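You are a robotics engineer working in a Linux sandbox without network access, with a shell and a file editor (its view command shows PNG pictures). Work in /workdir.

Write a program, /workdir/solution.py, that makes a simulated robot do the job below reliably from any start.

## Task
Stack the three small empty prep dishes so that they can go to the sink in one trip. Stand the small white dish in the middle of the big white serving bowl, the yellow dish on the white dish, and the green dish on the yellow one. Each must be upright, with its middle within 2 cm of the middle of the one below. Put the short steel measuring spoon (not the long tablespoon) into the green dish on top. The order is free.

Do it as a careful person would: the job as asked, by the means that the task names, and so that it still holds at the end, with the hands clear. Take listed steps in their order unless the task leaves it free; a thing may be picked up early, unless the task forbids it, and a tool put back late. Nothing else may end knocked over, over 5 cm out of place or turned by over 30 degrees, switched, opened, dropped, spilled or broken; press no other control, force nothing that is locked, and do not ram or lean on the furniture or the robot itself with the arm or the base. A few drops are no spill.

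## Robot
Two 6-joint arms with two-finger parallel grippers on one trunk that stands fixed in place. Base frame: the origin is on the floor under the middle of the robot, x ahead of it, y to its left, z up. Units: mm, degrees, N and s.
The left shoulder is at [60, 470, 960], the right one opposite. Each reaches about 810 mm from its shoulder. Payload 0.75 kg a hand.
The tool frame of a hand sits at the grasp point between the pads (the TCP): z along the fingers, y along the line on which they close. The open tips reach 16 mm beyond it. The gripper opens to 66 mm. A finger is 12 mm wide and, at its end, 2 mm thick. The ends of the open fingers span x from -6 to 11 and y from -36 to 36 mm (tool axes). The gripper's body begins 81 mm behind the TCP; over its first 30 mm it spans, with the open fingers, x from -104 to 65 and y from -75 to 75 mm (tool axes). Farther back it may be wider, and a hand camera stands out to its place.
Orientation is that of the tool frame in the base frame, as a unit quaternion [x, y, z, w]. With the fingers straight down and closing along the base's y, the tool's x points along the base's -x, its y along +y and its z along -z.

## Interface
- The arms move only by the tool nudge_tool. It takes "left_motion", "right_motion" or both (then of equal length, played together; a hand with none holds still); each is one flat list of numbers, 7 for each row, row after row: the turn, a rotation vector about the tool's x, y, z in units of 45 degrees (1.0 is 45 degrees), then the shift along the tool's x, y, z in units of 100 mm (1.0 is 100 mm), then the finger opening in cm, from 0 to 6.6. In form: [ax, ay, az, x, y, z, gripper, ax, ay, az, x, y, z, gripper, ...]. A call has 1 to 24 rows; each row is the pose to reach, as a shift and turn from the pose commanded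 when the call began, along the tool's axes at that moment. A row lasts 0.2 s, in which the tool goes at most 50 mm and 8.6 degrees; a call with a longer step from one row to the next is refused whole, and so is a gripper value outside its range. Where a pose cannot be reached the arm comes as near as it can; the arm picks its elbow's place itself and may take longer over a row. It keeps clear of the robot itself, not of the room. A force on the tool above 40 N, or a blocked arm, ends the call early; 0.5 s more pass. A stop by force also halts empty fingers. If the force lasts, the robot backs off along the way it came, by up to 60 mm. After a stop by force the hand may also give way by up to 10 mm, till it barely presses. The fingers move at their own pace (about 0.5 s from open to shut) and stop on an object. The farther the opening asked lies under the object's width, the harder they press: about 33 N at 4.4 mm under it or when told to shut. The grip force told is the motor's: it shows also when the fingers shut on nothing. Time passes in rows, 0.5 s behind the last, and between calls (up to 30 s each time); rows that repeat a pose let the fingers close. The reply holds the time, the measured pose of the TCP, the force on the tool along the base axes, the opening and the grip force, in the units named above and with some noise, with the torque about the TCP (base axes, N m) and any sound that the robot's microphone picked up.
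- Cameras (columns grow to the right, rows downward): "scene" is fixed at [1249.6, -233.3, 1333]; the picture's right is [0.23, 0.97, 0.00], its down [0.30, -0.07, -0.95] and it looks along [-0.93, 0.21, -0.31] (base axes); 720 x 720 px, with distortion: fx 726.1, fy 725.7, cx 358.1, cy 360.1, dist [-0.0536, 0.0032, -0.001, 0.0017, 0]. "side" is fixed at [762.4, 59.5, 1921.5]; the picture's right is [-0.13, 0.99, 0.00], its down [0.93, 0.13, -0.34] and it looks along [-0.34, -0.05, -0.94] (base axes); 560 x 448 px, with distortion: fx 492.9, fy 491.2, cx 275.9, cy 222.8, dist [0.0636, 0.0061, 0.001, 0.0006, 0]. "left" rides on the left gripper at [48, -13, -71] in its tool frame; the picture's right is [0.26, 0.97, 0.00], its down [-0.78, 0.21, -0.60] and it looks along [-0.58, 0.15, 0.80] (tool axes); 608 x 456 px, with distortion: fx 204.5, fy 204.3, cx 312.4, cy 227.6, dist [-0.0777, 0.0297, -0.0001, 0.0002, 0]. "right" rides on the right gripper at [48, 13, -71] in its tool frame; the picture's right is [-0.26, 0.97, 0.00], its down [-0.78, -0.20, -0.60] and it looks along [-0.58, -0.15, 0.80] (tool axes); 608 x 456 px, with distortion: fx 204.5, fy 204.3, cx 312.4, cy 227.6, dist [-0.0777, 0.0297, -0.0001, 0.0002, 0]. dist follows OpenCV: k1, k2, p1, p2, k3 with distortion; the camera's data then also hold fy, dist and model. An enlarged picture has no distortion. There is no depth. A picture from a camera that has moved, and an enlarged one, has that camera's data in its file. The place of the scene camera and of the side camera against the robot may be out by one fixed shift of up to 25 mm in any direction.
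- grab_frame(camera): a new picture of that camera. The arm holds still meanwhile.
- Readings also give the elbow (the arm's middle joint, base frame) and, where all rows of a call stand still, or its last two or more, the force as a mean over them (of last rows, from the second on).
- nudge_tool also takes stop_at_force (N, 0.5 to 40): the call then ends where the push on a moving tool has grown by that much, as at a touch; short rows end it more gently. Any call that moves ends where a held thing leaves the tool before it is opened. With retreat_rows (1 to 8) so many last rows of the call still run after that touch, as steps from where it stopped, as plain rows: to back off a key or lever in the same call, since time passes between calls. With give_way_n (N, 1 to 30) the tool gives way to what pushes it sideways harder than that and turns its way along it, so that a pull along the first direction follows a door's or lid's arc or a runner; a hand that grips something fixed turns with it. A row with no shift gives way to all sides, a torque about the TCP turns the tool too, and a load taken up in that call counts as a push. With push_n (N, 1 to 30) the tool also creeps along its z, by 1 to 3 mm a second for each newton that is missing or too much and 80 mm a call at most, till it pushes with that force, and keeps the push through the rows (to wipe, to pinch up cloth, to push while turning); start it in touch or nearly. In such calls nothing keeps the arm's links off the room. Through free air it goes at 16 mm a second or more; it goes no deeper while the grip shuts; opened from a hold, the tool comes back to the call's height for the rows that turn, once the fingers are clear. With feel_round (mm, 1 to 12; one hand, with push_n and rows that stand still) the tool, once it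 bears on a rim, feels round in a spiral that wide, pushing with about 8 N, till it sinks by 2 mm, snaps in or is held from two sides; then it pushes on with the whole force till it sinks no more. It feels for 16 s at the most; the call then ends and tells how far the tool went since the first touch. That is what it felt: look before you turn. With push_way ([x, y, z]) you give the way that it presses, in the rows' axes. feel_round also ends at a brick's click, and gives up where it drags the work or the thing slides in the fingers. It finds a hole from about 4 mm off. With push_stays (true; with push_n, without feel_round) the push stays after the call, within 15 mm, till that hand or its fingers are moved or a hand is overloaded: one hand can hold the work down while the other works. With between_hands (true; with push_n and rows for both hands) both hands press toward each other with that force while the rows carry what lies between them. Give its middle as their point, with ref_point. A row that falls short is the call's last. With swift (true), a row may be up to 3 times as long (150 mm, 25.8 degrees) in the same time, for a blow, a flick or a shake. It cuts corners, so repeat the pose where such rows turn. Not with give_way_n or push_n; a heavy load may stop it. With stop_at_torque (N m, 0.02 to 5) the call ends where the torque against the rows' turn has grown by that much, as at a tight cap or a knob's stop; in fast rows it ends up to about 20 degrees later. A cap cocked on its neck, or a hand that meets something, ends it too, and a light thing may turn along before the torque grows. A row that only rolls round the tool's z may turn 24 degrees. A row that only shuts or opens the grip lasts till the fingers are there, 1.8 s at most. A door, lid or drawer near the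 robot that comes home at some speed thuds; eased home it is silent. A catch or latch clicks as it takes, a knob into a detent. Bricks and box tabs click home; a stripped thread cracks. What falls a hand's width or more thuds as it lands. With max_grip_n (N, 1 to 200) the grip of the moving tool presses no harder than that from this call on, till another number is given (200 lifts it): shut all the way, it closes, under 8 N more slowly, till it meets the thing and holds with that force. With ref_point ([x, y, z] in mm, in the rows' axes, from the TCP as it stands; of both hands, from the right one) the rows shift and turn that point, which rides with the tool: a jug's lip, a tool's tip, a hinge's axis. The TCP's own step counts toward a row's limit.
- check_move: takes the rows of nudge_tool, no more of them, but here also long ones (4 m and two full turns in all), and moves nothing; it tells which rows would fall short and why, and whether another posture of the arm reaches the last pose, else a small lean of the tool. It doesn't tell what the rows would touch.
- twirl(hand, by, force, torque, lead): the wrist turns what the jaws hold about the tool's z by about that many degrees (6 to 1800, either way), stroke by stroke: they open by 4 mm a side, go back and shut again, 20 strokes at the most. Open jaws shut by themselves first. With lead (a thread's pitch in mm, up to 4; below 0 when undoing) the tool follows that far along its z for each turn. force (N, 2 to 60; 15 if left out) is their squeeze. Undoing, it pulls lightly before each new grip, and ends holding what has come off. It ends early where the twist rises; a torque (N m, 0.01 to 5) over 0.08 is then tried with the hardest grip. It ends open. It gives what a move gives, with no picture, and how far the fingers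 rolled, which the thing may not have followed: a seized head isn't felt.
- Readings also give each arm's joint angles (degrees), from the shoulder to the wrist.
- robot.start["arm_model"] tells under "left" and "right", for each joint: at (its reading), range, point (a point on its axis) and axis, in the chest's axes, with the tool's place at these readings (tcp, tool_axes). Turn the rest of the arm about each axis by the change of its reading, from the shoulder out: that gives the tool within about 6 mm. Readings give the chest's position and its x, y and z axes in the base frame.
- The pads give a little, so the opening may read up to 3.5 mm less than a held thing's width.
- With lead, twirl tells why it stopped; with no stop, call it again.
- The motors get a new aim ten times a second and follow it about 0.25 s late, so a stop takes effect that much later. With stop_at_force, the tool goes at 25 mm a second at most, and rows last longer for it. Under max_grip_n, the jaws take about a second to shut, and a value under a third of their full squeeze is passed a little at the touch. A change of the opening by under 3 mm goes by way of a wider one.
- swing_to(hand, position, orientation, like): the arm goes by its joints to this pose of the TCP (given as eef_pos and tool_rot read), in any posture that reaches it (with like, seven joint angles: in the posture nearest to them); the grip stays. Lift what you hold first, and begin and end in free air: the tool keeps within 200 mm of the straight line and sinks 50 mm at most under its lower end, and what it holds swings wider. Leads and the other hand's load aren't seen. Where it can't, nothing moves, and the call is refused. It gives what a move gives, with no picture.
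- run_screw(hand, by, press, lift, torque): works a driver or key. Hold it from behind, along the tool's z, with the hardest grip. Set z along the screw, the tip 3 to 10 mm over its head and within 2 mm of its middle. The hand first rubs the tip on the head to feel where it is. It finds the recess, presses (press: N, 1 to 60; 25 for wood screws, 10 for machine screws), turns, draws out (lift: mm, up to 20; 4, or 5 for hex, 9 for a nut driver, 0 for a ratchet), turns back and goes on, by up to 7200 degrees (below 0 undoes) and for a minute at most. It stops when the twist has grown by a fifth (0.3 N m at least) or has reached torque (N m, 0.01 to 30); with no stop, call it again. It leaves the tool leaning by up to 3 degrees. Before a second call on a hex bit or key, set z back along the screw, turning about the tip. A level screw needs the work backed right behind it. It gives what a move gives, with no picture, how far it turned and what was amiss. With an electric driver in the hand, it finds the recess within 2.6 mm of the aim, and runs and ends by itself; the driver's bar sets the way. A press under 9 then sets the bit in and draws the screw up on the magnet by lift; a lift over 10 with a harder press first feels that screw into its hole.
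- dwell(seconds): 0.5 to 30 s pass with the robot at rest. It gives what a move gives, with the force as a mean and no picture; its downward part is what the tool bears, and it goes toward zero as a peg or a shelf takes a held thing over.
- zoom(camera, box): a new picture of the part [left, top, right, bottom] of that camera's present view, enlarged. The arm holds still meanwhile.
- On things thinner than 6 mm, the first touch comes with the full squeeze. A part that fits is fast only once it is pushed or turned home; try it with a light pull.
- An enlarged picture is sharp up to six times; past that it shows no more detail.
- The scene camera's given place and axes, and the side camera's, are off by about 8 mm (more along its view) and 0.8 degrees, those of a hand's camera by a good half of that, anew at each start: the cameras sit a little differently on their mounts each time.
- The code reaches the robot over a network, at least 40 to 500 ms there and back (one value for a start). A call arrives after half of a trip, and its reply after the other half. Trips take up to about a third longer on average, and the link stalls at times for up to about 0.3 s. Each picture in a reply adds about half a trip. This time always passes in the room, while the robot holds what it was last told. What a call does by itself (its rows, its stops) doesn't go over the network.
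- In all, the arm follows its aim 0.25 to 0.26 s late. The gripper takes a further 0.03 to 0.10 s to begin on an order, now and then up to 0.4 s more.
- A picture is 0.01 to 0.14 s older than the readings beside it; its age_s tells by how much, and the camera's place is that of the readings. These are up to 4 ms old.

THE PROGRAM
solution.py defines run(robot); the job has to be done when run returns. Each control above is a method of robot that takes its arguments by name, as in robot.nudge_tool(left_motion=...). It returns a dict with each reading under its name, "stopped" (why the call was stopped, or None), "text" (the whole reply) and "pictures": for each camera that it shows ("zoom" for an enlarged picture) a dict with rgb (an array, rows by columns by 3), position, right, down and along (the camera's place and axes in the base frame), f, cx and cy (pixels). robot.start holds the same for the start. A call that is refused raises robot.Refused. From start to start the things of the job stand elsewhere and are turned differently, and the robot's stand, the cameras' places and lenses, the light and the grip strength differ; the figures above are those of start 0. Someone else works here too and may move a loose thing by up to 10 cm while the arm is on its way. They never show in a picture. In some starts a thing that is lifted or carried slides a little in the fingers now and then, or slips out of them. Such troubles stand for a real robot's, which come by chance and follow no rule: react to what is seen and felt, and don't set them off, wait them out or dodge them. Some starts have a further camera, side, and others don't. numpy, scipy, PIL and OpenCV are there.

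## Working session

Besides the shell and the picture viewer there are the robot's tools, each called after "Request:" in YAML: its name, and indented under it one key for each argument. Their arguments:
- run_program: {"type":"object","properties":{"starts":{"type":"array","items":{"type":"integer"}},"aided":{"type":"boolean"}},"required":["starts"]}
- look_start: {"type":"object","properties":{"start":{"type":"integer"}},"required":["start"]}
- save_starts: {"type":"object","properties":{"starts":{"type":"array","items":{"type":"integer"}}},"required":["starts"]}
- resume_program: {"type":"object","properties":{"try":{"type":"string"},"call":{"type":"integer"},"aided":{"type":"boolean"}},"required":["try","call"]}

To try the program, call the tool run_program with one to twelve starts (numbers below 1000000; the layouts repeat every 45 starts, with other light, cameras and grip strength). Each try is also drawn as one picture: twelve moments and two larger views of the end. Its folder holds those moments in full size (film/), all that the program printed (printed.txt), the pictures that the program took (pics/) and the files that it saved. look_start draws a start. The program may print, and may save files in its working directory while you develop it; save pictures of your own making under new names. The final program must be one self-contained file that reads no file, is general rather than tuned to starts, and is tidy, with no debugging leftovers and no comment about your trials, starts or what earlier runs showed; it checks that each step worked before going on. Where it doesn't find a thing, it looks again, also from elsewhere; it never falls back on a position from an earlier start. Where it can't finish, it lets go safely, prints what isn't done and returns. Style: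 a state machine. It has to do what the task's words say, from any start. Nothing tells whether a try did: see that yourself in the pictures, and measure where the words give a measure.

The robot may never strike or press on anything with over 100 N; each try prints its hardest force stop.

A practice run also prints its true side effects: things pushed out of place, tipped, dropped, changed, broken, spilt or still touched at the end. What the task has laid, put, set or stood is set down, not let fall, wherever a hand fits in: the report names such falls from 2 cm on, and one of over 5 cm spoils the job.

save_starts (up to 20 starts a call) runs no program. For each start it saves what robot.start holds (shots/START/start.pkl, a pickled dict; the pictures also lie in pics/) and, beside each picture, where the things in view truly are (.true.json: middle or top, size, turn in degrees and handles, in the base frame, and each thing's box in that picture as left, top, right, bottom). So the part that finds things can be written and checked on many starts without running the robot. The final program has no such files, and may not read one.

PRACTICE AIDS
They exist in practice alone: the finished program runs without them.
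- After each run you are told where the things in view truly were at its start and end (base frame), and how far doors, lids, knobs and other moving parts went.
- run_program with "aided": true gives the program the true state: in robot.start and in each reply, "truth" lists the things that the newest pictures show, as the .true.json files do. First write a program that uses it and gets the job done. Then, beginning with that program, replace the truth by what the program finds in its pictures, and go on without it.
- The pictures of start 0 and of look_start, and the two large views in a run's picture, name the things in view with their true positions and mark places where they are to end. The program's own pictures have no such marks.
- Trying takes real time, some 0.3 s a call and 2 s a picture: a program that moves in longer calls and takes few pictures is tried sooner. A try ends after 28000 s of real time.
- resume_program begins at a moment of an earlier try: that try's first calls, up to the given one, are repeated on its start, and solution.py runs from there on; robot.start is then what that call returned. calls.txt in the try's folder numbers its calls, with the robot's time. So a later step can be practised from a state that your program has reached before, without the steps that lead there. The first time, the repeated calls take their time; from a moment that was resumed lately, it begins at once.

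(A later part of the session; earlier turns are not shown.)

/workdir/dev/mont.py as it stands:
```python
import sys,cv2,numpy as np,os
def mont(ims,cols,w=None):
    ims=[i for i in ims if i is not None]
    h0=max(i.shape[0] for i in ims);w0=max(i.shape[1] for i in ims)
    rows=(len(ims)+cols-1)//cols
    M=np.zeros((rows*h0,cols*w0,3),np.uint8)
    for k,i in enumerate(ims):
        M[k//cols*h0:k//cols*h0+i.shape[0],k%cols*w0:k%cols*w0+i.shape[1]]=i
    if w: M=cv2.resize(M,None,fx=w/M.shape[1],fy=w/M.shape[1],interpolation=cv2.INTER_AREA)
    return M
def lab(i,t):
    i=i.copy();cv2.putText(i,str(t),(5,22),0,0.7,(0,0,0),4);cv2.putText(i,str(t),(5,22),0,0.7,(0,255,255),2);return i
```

View /tmp/m1.jpg

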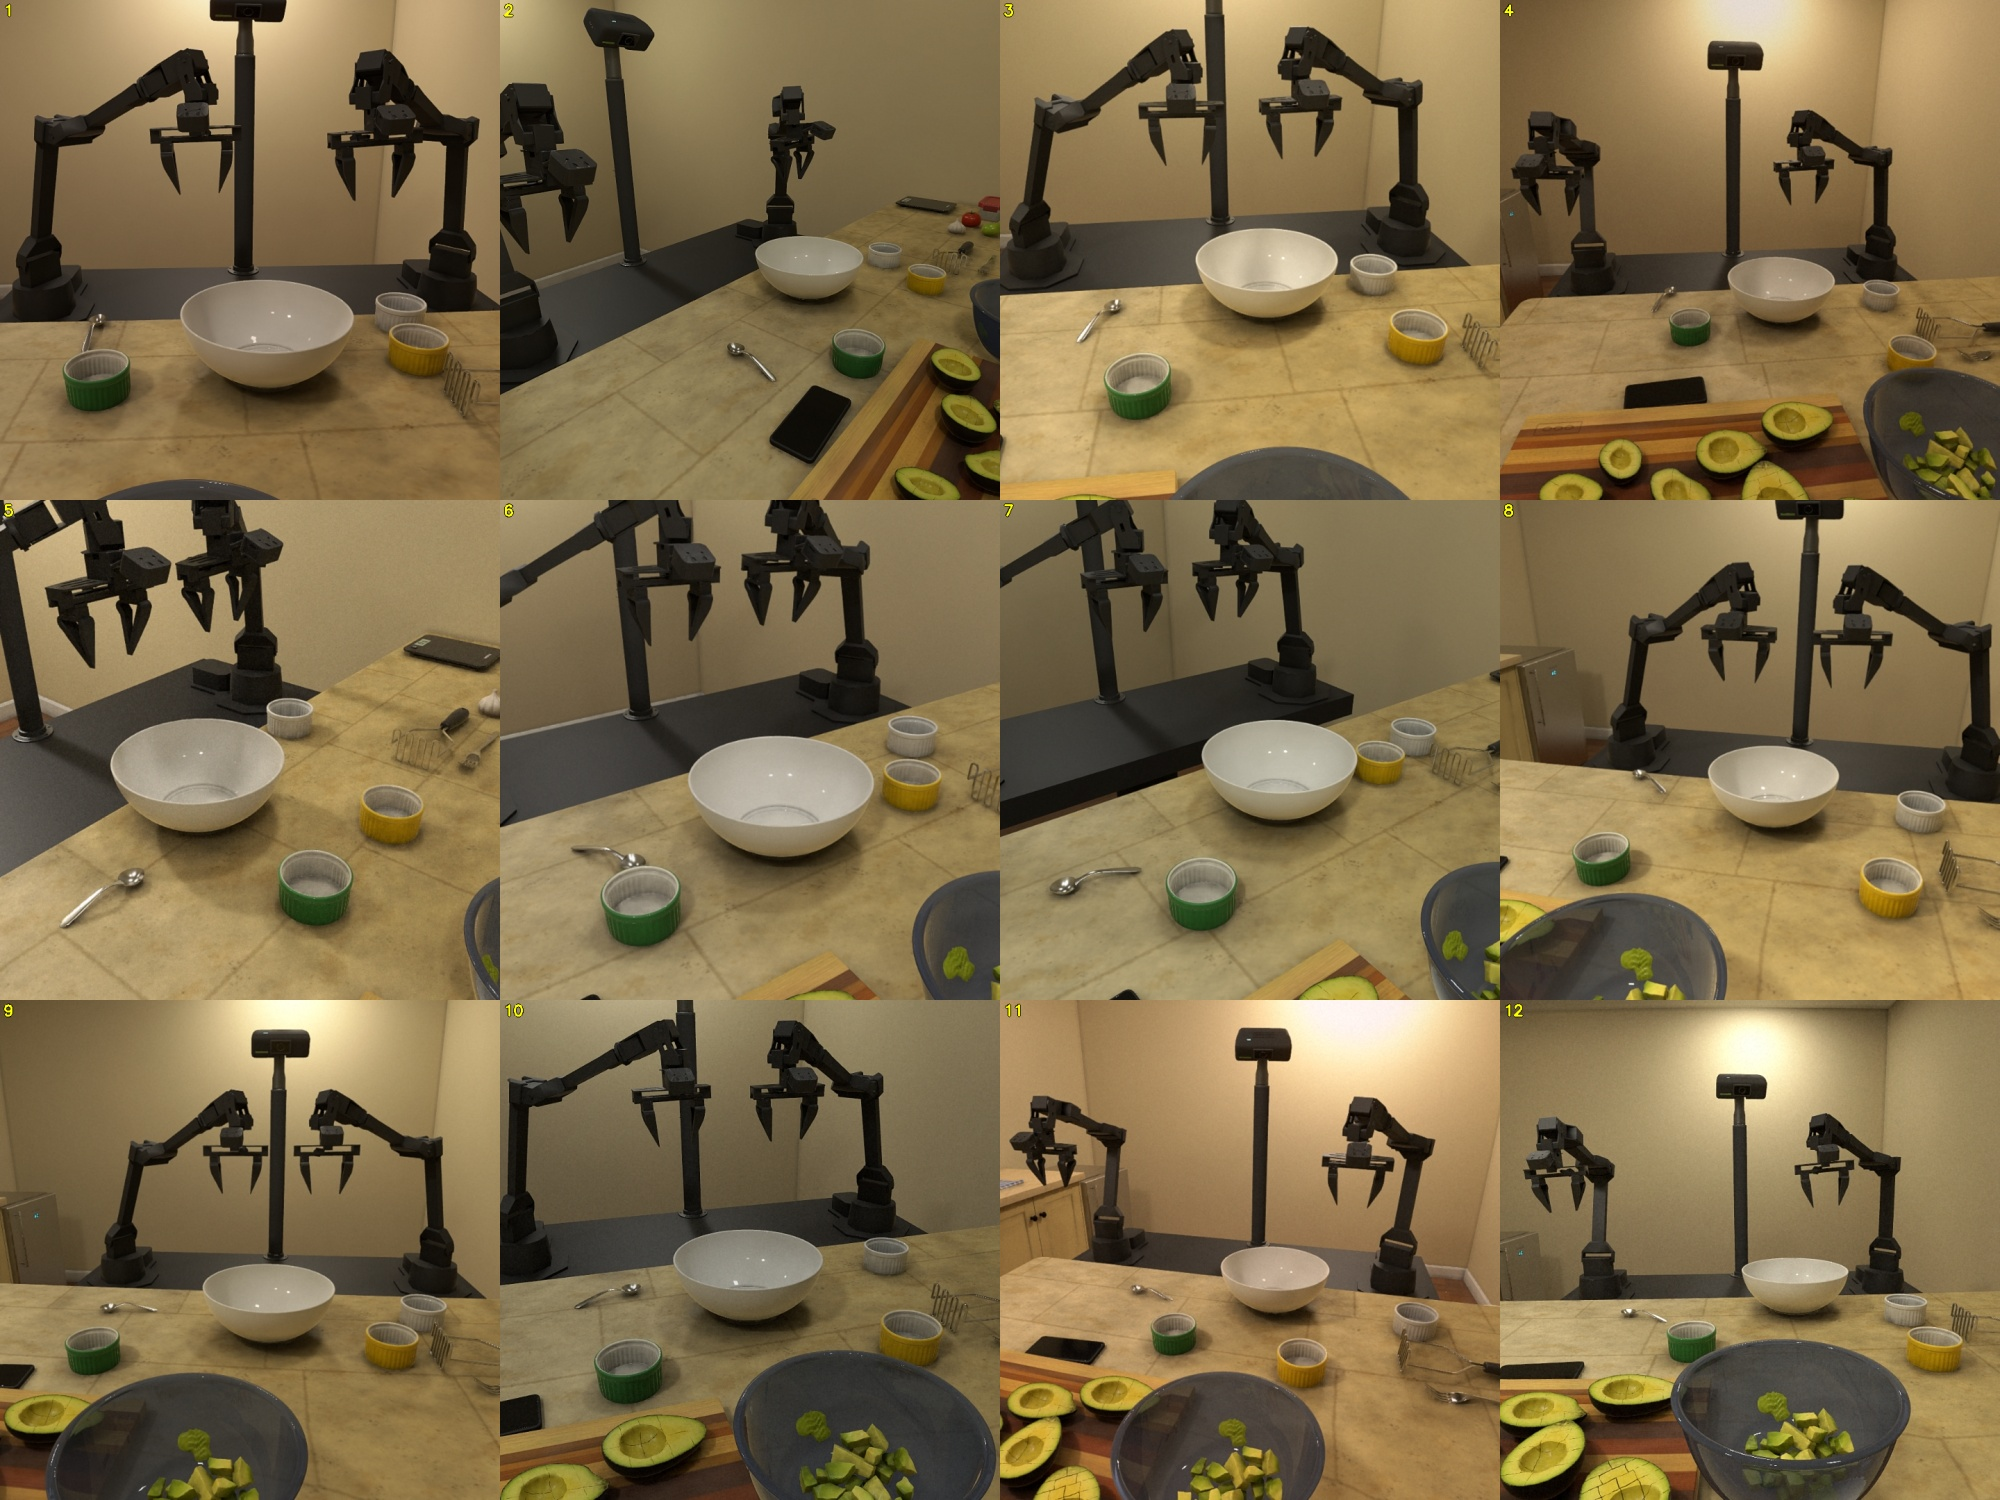

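View /tmp/m2.jpg

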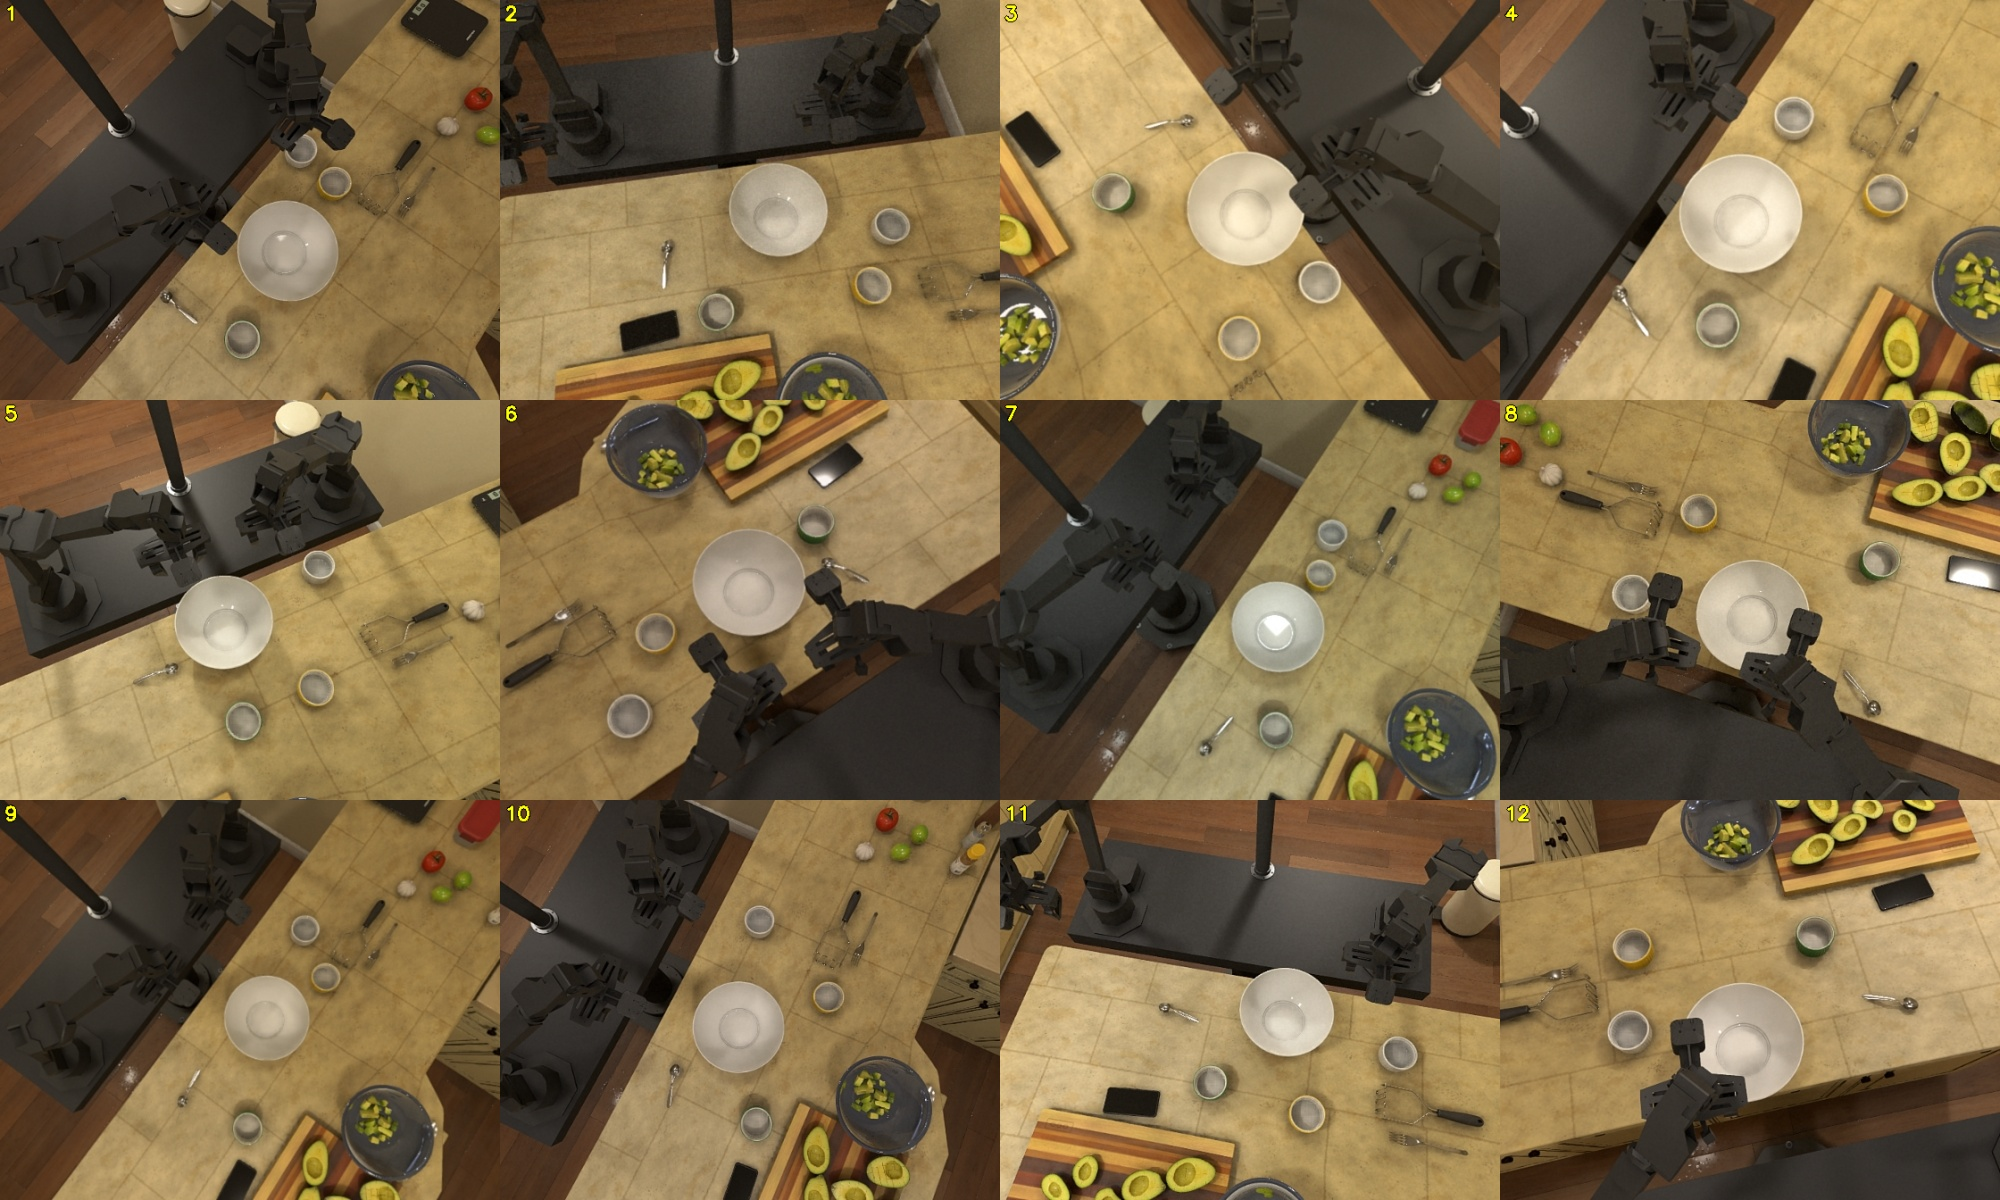

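```bash
cd /workdir; python3 - <<'E'
import json,glob,collections,pickle,numpy as np
c=collections.Counter()
for f in glob.glob('/workdir/shots/*/pics/*.true.json'):
    for t in json.load(open(f))['things']:
        c[(t['name'],tuple(t.get('size',[])),tuple(t.get('foot_top_z',[])))]+=1
for k,v in sorted(c.items()):print(k,v)
for s in range(60):
    st=pickle.load(open(f'shots/{s}/start.pkl','rb'))
    P=st['pictures']
    print(s,st['left_eef_pos'],st['left_tool_rot'],st['right_eef_pos'],st['right_tool_rot'],[ (c,P[c]['f'],P[c]['rgb'].shape[:2]) for c in P], P['side']['position'].round())
E
python3 - <<'E'
import sys;sys.path.insert(0,'/workdir/dev')
from mont import *
cv2.imwrite('/tmp/m1.jpg',mont([lab(cv2.imread(f'/workdir/shots/{s}/pics/000_scene.png'),s) for s in range(13,37)],6,2100))
cv2.imwrite('/tmp/m2.jpg',mont([lab(cv2.imread(f'/workdir/shots/{s}/pics/000_scene.png'),s) for s in range(37,60)],6,2100))
E
```

```text
('dish of chopped cilantro', (90.0, 88.0, 46.0), (910.0, 956.0)) 240
('dish of diced onion', (90.0, 88.0, 46.0), (910.0, 956.0)) 240
('dish of lime juice', (90.0, 88.0, 46.0), (910.0, 956.0)) 240
('fork', (195.0, 25.0, 22.0), (910.0, 932.0)) 12
('fourth worktop cupboard drawer', (), ()) 4
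('garlic bulb', (56.0, 56.0, 51.0), (910.0, 961.0)) 4
('kitchen scale tare button', (), ()) 4
('potato masher', (257.0, 90.0, 60.0), (910.0, 970.0)) 40
('serving bowl', (88.0, 88.0), ()) 240
('serving bowl', (250.0, 246.0, 100.0), (910.0, 1010.0)) 240
('steel measuring spoon', (125.0, 30.0, 19.0), (910.0, 929.0)) 240
('third worktop cupboard drawer', (), ()) 4
0 [271.6, 102.6, 1161.2] [0.0, 1.0, 0.005, -0.003] [273.3, -97.3, 1161.4] [0.0, 1.0, -0.004, -0.003] [('scene', 726.1, (720, 720)), ('right', 204.5, (456, 608)), ('left', 204.5, (456, 608)), ('side', 492.9, (448, 560))] [ 762.   60. 1922.]
1 [305.2, 180.3, 1161.6] [0.001, 1.0, 0.004, -0.004] [264.6, -120.2, 1161.2] [0.0, 1.0, -0.006, -0.004] [('scene', 703.0, (720, 720)), ('right', 204.5, (456, 608)), ('left', 204.5, (456, 608)), ('side', 398.0, (448, 560))] [ 456. -167. 1912.]
2 [309.0, 174.9, 1161.6] [0.0, 1.0, 0.004, -0.003] [300.6, -470.0, 1158.4] [0.002, 1.0, 0.0, -0.004] [('scene', 583.6, (720, 720)), ('right', 204.5, (456, 608)), ('left', 204.5, (456, 608)), ('side', 430.3, (448, 560))] [ 763.  -84. 1931.]
3 [260.4, 128.4, 1161.9] [0.001, 1.0, 0.004, -0.003] [273.4, -96.3, 1160.9] [-0.001, 1.0, -0.004, -0.004] [('scene', 692.5, (720, 720)), ('right', 204.5, (456, 608)), ('left', 204.5, (456, 608)), ('side', 460.4, (448, 560))] [ 506.  209. 1895.]
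4 [254.7, 139.2, 1161.8] [0.001, 1.0, 0.004, -0.003] [300.5, -469.9, 1157.9] [-0.002, 1.0, 0.0, -0.004] [('scene', 576.2, (720, 720)), ('right', 204.5, (456, 608)), ('left', 204.5, (456, 608)), ('side', 538.5, (448, 560))] [ 549. -157. 1971.]
5 [273.3, 99.3, 1161.2] [0.001, 1.0, 0.006, -0.003] [261.6, -125.7, 1161.7] [0.0, 1.0, -0.005, -0.003] [('scene', 824.9, (720, 720)), ('right', 204.5, (456, 608)), ('left', 204.5, (456, 608)), ('side', 402.2, (448, 560))] [ 636. -142. 1888.]
6 [277.1, 87.6, 1161.4] [0.0, 1.0, 0.005, -0.002] [267.9, -110.9, 1161.4] [-0.001, 1.0, -0.005, -0.002] [('scene', 808.5, (720, 720)), ('right', 204.5, (456, 608)), ('left', 204.5, (456, 608)), ('side', 510.2, (448, 560))] [ 240.   97. 1968.]
7 [273.0, 100.0, 1160.7] [0.001, 1.0, 0.006, -0.003] [265.7, -116.8, 1161.3] [0.0, 1.0, -0.005, -0.003] [('scene', 758.7, (720, 720)), ('right', 204.5, (456, 608)), ('left', 204.5, (456, 608)), ('side', 387.6, (448, 560))] [ 632. -268. 1936.]
8 [266.1, 116.3, 1161.4] [0.001, 1.0, 0.005, -0.003] [271.2, -102.7, 1161.0] [-0.001, 1.0, -0.004, -0.003] [('scene', 649.5, (720, 720)), ('right', 204.5, (456, 608)), ('left', 204.5, (456, 608)), ('side', 479.3, (448, 560))] [ 257.  -38. 1946.]
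9 [259.2, 131.5, 1161.5] [0.0, 1.0, 0.005, -0.003] [273.4, -97.5, 1160.6] [-0.001, 1.0, -0.005, -0.003] [('scene', 619.5, (720, 720)), ('right', 204.5, (456, 608)), ('left', 204.5, (456, 608)), ('side', 362.1, (448, 560))] [ 547. -117. 1972.]
10 [266.3, 115.8, 1161.5] [0.001, 1.0, 0.005, -0.003] [261.9, -125.2, 1161.8] [0.0, 1.0, -0.004, -0.003] [('scene', 742.9, (720, 720)), ('right', 204.5, (456, 608)), ('left', 204.5, (456, 608)), ('side', 378.9, (448, 560))] [ 577. -101. 1950.]
11 [319.9, 317.0, 1162.7] [-0.001, 1.0, 0.004, -0.003] [300.2, -469.9, 1158.3] [0.0, 1.0, 0.001, -0.004] [('scene', 590.2, (720, 720)), ('right', 204.5, (456, 608)), ('left', 204.5, (456, 608)), ('side', 427.4, (448, 560))] [ 764.  129. 1976.]
12 [281.9, 215.1, 1162.7] [0.001, 1.0, 0.004, -0.002] [300.5, -470.3, 1158.2] [0.001, 1.0, -0.001, -0.004] [('scene', 577.2, (720, 720)), ('right', 204.5, (456, 608)), ('left', 204.5, (456, 608)), ('side', 516.7, (448, 560))] [ 191.  157. 1932.]
13 [255.7, 137.7, 1161.7] [0.0, 1.0, 0.004, -0.002] [300.6, -470.7, 1158.4] [0.001, 1.0, -0.002, -0.003] [('scene', 690.3, (720, 720)), ('right', 204.5, (456, 608)), ('left', 204.5, (456, 608)), ('side', 478.2, (448, 560))] [ 605.  -43. 1939.]
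14 [303.4, 184.2, 1162.3] [0.0, 1.0, 0.004, -0.003] [275.4, -92.4, 1161.7] [0.0, 1.0, -0.004, -0.003] [('scene', 740.2, (720, 720)), ('right', 204.5, (456, 608)), ('left', 204.5, (456, 608)), ('side', 458.7, (448, 560))] [ 614.  179. 1851.]
15 [314.0, 276.5, 1162.2] [0.001, 1.0, 0.003, -0.003] [300.7, -469.9, 1158.3] [-0.002, 1.0, 0.0, -0.003] [('scene', 584.2, (720, 720)), ('right', 204.5, (456, 608)), ('left', 204.5, (456, 608)), ('side', 565.6, (448, 560))] [ 373.  252. 1982.]
16 [294.6, 196.5, 1162.2] [0.001, 1.0, 0.003, -0.003] [300.5, -470.5, 1158.2] [-0.001, 1.0, -0.001, -0.003] [('scene', 654.1, (720, 720)), ('right', 204.5, (456, 608)), ('left', 204.5, (456, 608)), ('side', 455.4, (448, 560))] [ 635. -139. 1979.]
17 [262.0, 125.2, 1161.5] [0.001, 1.0, 0.005, -0.003] [277.4, -86.2, 1160.8] [0.0, 1.0, -0.006, -0.003] [('scene', 644.2, (720, 720)), ('right', 204.5, (456, 608)), ('left', 204.5, (456, 608)), ('side', 427.3, (448, 560))] [ 539.  168. 1932.]
18 [256.2, 135.8, 1162.3] [0.001, 1.0, 0.004, -0.003] [300.4, -470.5, 1158.3] [0.0, 1.0, -0.001, -0.004] [('scene', 586.9, (720, 720)), ('right', 204.5, (456, 608)), ('left', 204.5, (456, 608)), ('side', 436.7, (448, 560))] [ 769. -231. 1954.]
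19 [306.8, 178.3, 1161.9] [-0.001, 1.0, 0.004, -0.003] [300.6, -470.0, 1158.3] [0.001, 1.0, -0.001, -0.003] [('scene', 558.7, (720, 720)), ('right', 204.5, (456, 608)), ('left', 204.5, (456, 608)), ('side', 426.1, (448, 560))] [ 644. -318. 1958.]
20 [261.7, 126.3, 1161.7] [0.001, 1.0, 0.004, -0.003] [277.9, -84.2, 1161.2] [0.0, 1.0, -0.005, -0.003] [('scene', 776.3, (720, 720)), ('right', 204.5, (456, 608)), ('left', 204.5, (456, 608)), ('side', 464.2, (448, 560))] [ 605.  192. 1948.]
21 [287.8, 207.1, 1162.7] [0.001, 1.0, 0.003, -0.003] [278.7, -80.6, 1160.9] [-0.001, 1.0, -0.004, -0.003] [('scene', 703.2, (720, 720)), ('right', 204.5, (456, 608)), ('left', 204.5, (456, 608)), ('side', 445.7, (448, 560))] [ 630. -141. 1880.]
22 [255.2, 138.2, 1161.8] [0.0, 1.0, 0.005, -0.002] [265.1, -118.5, 1161.5] [-0.001, 1.0, -0.005, -0.003] [('scene', 729.7, (720, 720)), ('right', 204.5, (456, 608)), ('left', 204.5, (456, 608)), ('side', 412.7, (448, 560))] [ 348. -253. 1877.]
23 [303.2, 289.0, 1162.1] [0.0, 1.0, 0.003, -0.004] [300.5, -470.0, 1158.4] [-0.002, 1.0, -0.001, -0.003] [('scene', 617.8, (720, 720)), ('right', 204.5, (456, 608)), ('left', 204.5, (456, 608)), ('side', 431.6, (448, 560))] [ 597. -239. 1994.]
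24 [256.9, 135.3, 1161.8] [0.001, 1.0, 0.004, -0.003] [300.5, -469.6, 1157.9] [0.002, 1.0, 0.001, -0.004] [('scene', 903.2, (720, 720)), ('right', 204.5, (456, 608)), ('left', 204.5, (456, 608)), ('side', 507.0, (448, 560))] [ 574.   44. 1930.]
25 [275.3, 93.0, 1161.2] [0.001, 1.0, 0.004, -0.003] [260.7, -127.2, 1161.4] [0.0, 1.0, -0.005, -0.003] [('scene', 673.1, (720, 720)), ('right', 204.5, (456, 608)), ('left', 204.5, (456, 608)), ('side', 410.6, (448, 560))] [ 404. -190. 1946.]
26 [253.4, 142.4, 1161.1] [0.001, 1.0, 0.005, -0.003] [276.7, -86.4, 1160.6] [-0.001, 1.0, -0.005, -0.004] [('scene', 638.5, (720, 720)), ('right', 204.5, (456, 608)), ('left', 204.5, (456, 608)), ('side', 463.7, (448, 560))] [ 610.  103. 1939.]
27 [257.0, 136.1, 1161.9] [0.0, 1.0, 0.005, -0.003] [273.2, -97.2, 1161.3] [-0.001, 1.0, -0.004, -0.002] [('scene', 602.8, (720, 720)), ('right', 204.5, (456, 608)), ('left', 204.5, (456, 608)), ('side', 463.3, (448, 560))] [ 527.   35. 1975.]
28 [303.9, 183.3, 1162.1] [0.001, 1.0, 0.004, -0.003] [270.2, -106.7, 1161.4] [-0.001, 1.0, -0.005, -0.003] [('scene', 903.2, (720, 720)), ('right', 204.5, (456, 608)), ('left', 204.5, (456, 608)), ('side', 427.0, (448, 560))] [ 632.  -21. 1940.]
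29 [270.7, 105.9, 1161.4] [0.001, 1.0, 0.005, -0.003] [276.8, -88.5, 1160.9] [-0.001, 1.0, -0.006, -0.003] [('scene', 641.5, (720, 720)), ('right', 204.5, (456, 608)), ('left', 204.5, (456, 608)), ('side', 568.9, (448, 560))] [ 604.  -51. 1928.]
30 [263.2, 123.5, 1161.7] [0.0, 1.0, 0.005, -0.002] [269.1, -107.9, 1161.6] [-0.001, 1.0, -0.004, -0.003] [('scene', 655.4, (720, 720)), ('right', 204.5, (456, 608)), ('left', 204.5, (456, 608)), ('side', 440.0, (448, 560))] [ 567.   75. 1928.]
31 [261.9, 126.3, 1161.1] [0.0, 1.0, 0.005, -0.003] [271.1, -104.0, 1161.3] [-0.001, 1.0, -0.004, -0.003] [('scene', 784.5, (720, 720)), ('right', 204.5, (456, 608)), ('left', 204.5, (456, 608)), ('side', 468.1, (448, 560))] [ 709.  -35. 1880.]
32 [300.6, 470.1, 1159.7] [-0.002, 1.0, 0.0, -0.004] [292.6, -299.3, 1163.3] [-0.001, 1.0, -0.002, -0.003] [('scene', 903.2, (720, 720)), ('right', 204.5, (456, 608)), ('left', 204.5, (456, 608)), ('side', 443.7, (448, 560))] [ 438.  -64. 2079.]
33 [271.5, 103.2, 1161.6] [0.001, 1.0, 0.004, -0.002] [260.1, -128.7, 1161.7] [0.0, 1.0, -0.004, -0.003] [('scene', 903.2, (720, 720)), ('right', 204.5, (456, 608)), ('left', 204.5, (456, 608)), ('side', 429.6, (448, 560))] [ 571.  174. 1890.]
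34 [257.9, 132.9, 1161.5] [0.002, 1.0, 0.004, -0.004] [275.6, -90.9, 1161.0] [-0.002, 1.0, -0.005, -0.003] [('scene', 663.0, (720, 720)), ('right', 204.5, (456, 608)), ('left', 204.5, (456, 608)), ('side', 595.2, (448, 560))] [ 455.  100. 2276.]
35 [290.7, 203.8, 1162.7] [0.001, 1.0, 0.004, -0.003] [300.5, -469.8, 1158.3] [0.0, 1.0, 0.001, -0.002] [('scene', 598.2, (720, 720)), ('right', 204.5, (456, 608)), ('left', 204.5, (456, 608)), ('side', 500.9, (448, 560))] [ 580.  339. 1956.]
36 [265.1, 118.3, 1161.6] [0.001, 1.0, 0.004, -0.003] [258.3, -133.9, 1162.1] [0.0, 1.0, -0.004, -0.003] [('scene', 611.2, (720, 720)), ('right', 204.5, (456, 608)), ('left', 204.5, (456, 608)), ('side', 458.4, (448, 560))] [ 614.  155. 1932.]
37 [268.2, 112.1, 1161.2] [0.0, 1.0, 0.005, -0.003] [276.6, -88.7, 1161.0] [-0.001, 1.0, -0.005, -0.002] [('scene', 756.8, (720, 720)), ('right', 204.5, (456, 608)), ('left', 204.5, (456, 608)), ('side', 595.2, (448, 560))] [ 657.  299. 2269.]
38 [303.8, 183.4, 1162.3] [0.0, 1.0, 0.003, -0.003] [278.6, -81.4, 1161.0] [0.0, 1.0, -0.005, -0.003] [('scene', 662.9, (720, 720)), ('right', 204.5, (456, 608)), ('left', 204.5, (456, 608)), ('side', 400.9, (448, 560))] [ 438. -165. 1936.]
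39 [284.4, 211.4, 1161.9] [0.001, 1.0, 0.003, -0.003] [278.8, -81.2, 1160.7] [-0.001, 1.0, -0.005, -0.003] [('scene', 631.9, (720, 720)), ('right', 204.5, (456, 608)), ('left', 204.5, (456, 608)), ('side', 415.1, (448, 560))] [ 575. -202. 1873.]
40 [307.4, 177.1, 1161.9] [0.001, 1.0, 0.004, -0.003] [278.8, -81.8, 1161.1] [-0.001, 1.0, -0.005, -0.003] [('scene', 681.5, (720, 720)), ('right', 204.5, (456, 608)), ('left', 204.5, (456, 608)), ('side', 550.7, (448, 560))] [ 626.   66. 1915.]
41 [266.5, 115.6, 1161.8] [0.0, 1.0, 0.004, -0.002] [268.0, -110.9, 1161.2] [0.0, 1.0, -0.005, -0.003] [('scene', 718.5, (720, 720)), ('right', 204.5, (456, 608)), ('left', 204.5, (456, 608)), ('side', 443.6, (448, 560))] [ 459.   51. 1934.]
42 [263.7, 121.6, 1161.2] [0.001, 1.0, 0.005, -0.003] [262.4, -123.4, 1160.8] [0.0, 1.0, -0.005, -0.004] [('scene', 751.8, (720, 720)), ('right', 204.5, (456, 608)), ('left', 204.5, (456, 608)), ('side', 505.9, (448, 560))] [ 509.  234. 1855.]
43 [260.0, 129.4, 1161.8] [0.0, 1.0, 0.005, -0.003] [273.5, -97.2, 1160.7] [-0.001, 1.0, -0.005, -0.003] [('scene', 736.7, (720, 720)), ('right', 204.5, (456, 608)), ('left', 204.5, (456, 608)), ('side', 378.7, (448, 560))] [ 614. -104. 1925.]
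44 [268.3, 111.4, 1161.0] [0.002, 1.0, 0.004, -0.004] [300.8, -469.7, 1157.9] [-0.001, 1.0, 0.001, -0.005] [('scene', 554.9, (720, 720)), ('right', 204.5, (456, 608)), ('left', 204.5, (456, 608)), ('side', 367.1, (448, 560))] [ 579.   20. 1931.]
45 [271.2, 103.3, 1161.0] [0.0, 1.0, 0.005, -0.003] [277.5, -84.8, 1161.4] [-0.001, 1.0, -0.004, -0.003] [('scene', 742.0, (720, 720)), ('right', 204.5, (456, 608)), ('left', 204.5, (456, 608)), ('side', 595.2, (448, 560))] [ 751. -108. 2291.]
46 [308.6, 175.1, 1161.4] [0.001, 1.0, 0.003, -0.004] [276.2, -89.6, 1161.0] [0.0, 1.0, -0.005, -0.003] [('scene', 697.0, (720, 720)), ('right', 204.5, (456, 608)), ('left', 204.5, (456, 608)), ('side', 492.9, (448, 560))] [ 558.  148. 1889.]
47 [297.1, 194.3, 1162.0] [0.0, 1.0, 0.003, -0.003] [276.4, -89.5, 1160.9] [-0.001, 1.0, -0.005, -0.003] [('scene', 723.7, (720, 720)), ('right', 204.5, (456, 608)), ('left', 204.5, (456, 608)), ('side', 529.8, (448, 560))] [ 636.  291. 1879.]
48 [302.9, 184.9, 1183.2] [0.0, 1.0, 0.004, -0.002] [271.9, -100.8, 1161.0] [-0.001, 1.0, -0.005, -0.004] [('scene', 737.1, (720, 720)), ('right', 204.5, (456, 608)), ('left', 204.5, (456, 608)), ('side', 595.2, (448, 560))] [ 476.   70. 2271.]
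49 [256.5, 135.7, 1162.1] [0.001, 1.0, 0.005, -0.003] [277.2, -86.8, 1160.7] [0.0, 1.0, -0.005, -0.003] [('scene', 718.4, (720, 720)), ('right', 204.5, (456, 608)), ('left', 204.5, (456, 608)), ('side', 449.6, (448, 560))] [ 707.  127. 1870.]
50 [262.3, 124.9, 1161.4] [0.0, 1.0, 0.005, -0.003] [264.3, -120.4, 1161.8] [0.0, 1.0, -0.004, -0.003] [('scene', 903.2, (720, 720)), ('right', 204.5, (456, 608)), ('left', 204.5, (456, 608)), ('side', 472.9, (448, 560))] [ 600.   73. 1905.]
51 [261.1, 127.4, 1161.6] [0.001, 1.0, 0.004, -0.002] [268.1, -110.4, 1161.6] [0.0, 1.0, -0.005, -0.003] [('scene', 746.6, (720, 720)), ('right', 204.5, (456, 608)), ('left', 204.5, (456, 608)), ('side', 470.6, (448, 560))] [ 315. -198. 1960.]
52 [251.5, 659.4, 1154.7] [0.0, 1.0, -0.009, -0.01] [259.2, -130.0, 1161.9] [0.0, 1.0, -0.004, -0.003] [('scene', 799.9, (720, 720)), ('right', 204.5, (456, 608)), ('left', 204.5, (456, 608)), ('side', 456.8, (448, 560))] [ 813.  130. 2084.]
53 [276.4, 90.3, 1160.9] [0.001, 1.0, 0.005, -0.003] [266.1, -115.7, 1161.1] [-0.002, 1.0, -0.005, -0.002] [('scene', 674.8, (720, 720)), ('right', 204.5, (456, 608)), ('left', 204.5, (456, 608)), ('side', 459.0, (448, 560))] [ 310.  -96. 1950.]
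54 [265.6, 118.7, 1161.2] [0.0, 1.0, 0.006, -0.003] [278.2, -84.1, 1160.5] [0.0, 1.0, -0.006, -0.004] [('scene', 816.7, (720, 720)), ('right', 204.5, (456, 608)), ('left', 204.5, (456, 608)), ('side', 365.4, (448, 560))] [ 536.  -77. 1977.]
55 [269.5, 107.5, 1161.7] [0.001, 1.0, 0.005, -0.003] [276.8, -86.9, 1161.2] [-0.001, 1.0, -0.004, -0.003] [('scene', 681.0, (720, 720)), ('right', 204.5, (456, 608)), ('left', 204.5, (456, 608)), ('side', 448.1, (448, 560))] [ 657.  258. 1900.]
56 [297.8, 294.7, 1162.6] [0.0, 1.0, 0.004, -0.003] [300.5, -469.9, 1158.3] [0.0, 1.0, 0.001, -0.003] [('scene', 730.6, (720, 720)), ('right', 204.5, (456, 608)), ('left', 204.5, (456, 608)), ('side', 405.4, (448, 560))] [ 626.   -0. 2026.]
57 [268.2, 232.0, 1162.5] [0.001, 1.0, 0.004, -0.003] [300.7, -470.5, 1158.3] [0.001, 1.0, -0.001, -0.003] [('scene', 612.0, (720, 720)), ('right', 204.5, (456, 608)), ('left', 204.5, (456, 608)), ('side', 447.0, (448, 560))] [ 730.  -12. 1956.]
58 [302.4, 185.3, 1162.3] [0.0, 1.0, 0.005, -0.003] [300.8, -470.5, 1158.8] [0.002, 1.0, -0.001, -0.002] [('scene', 612.7, (720, 720)), ('right', 204.5, (456, 608)), ('left', 204.5, (456, 608)), ('side', 519.2, (448, 560))] [ 375.  246. 1910.]
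59 [285.3, 210.9, 1162.9] [0.0, 1.0, 0.003, -0.003] [300.3, -469.9, 1158.4] [0.001, 1.0, 0.0, -0.004] [('scene', 770.4, (720, 720)), ('right', 204.5, (456, 608)), ('left', 204.5, (456, 608)), ('side', 456.5, (448, 560))] [ 619. -230. 1933.]
```

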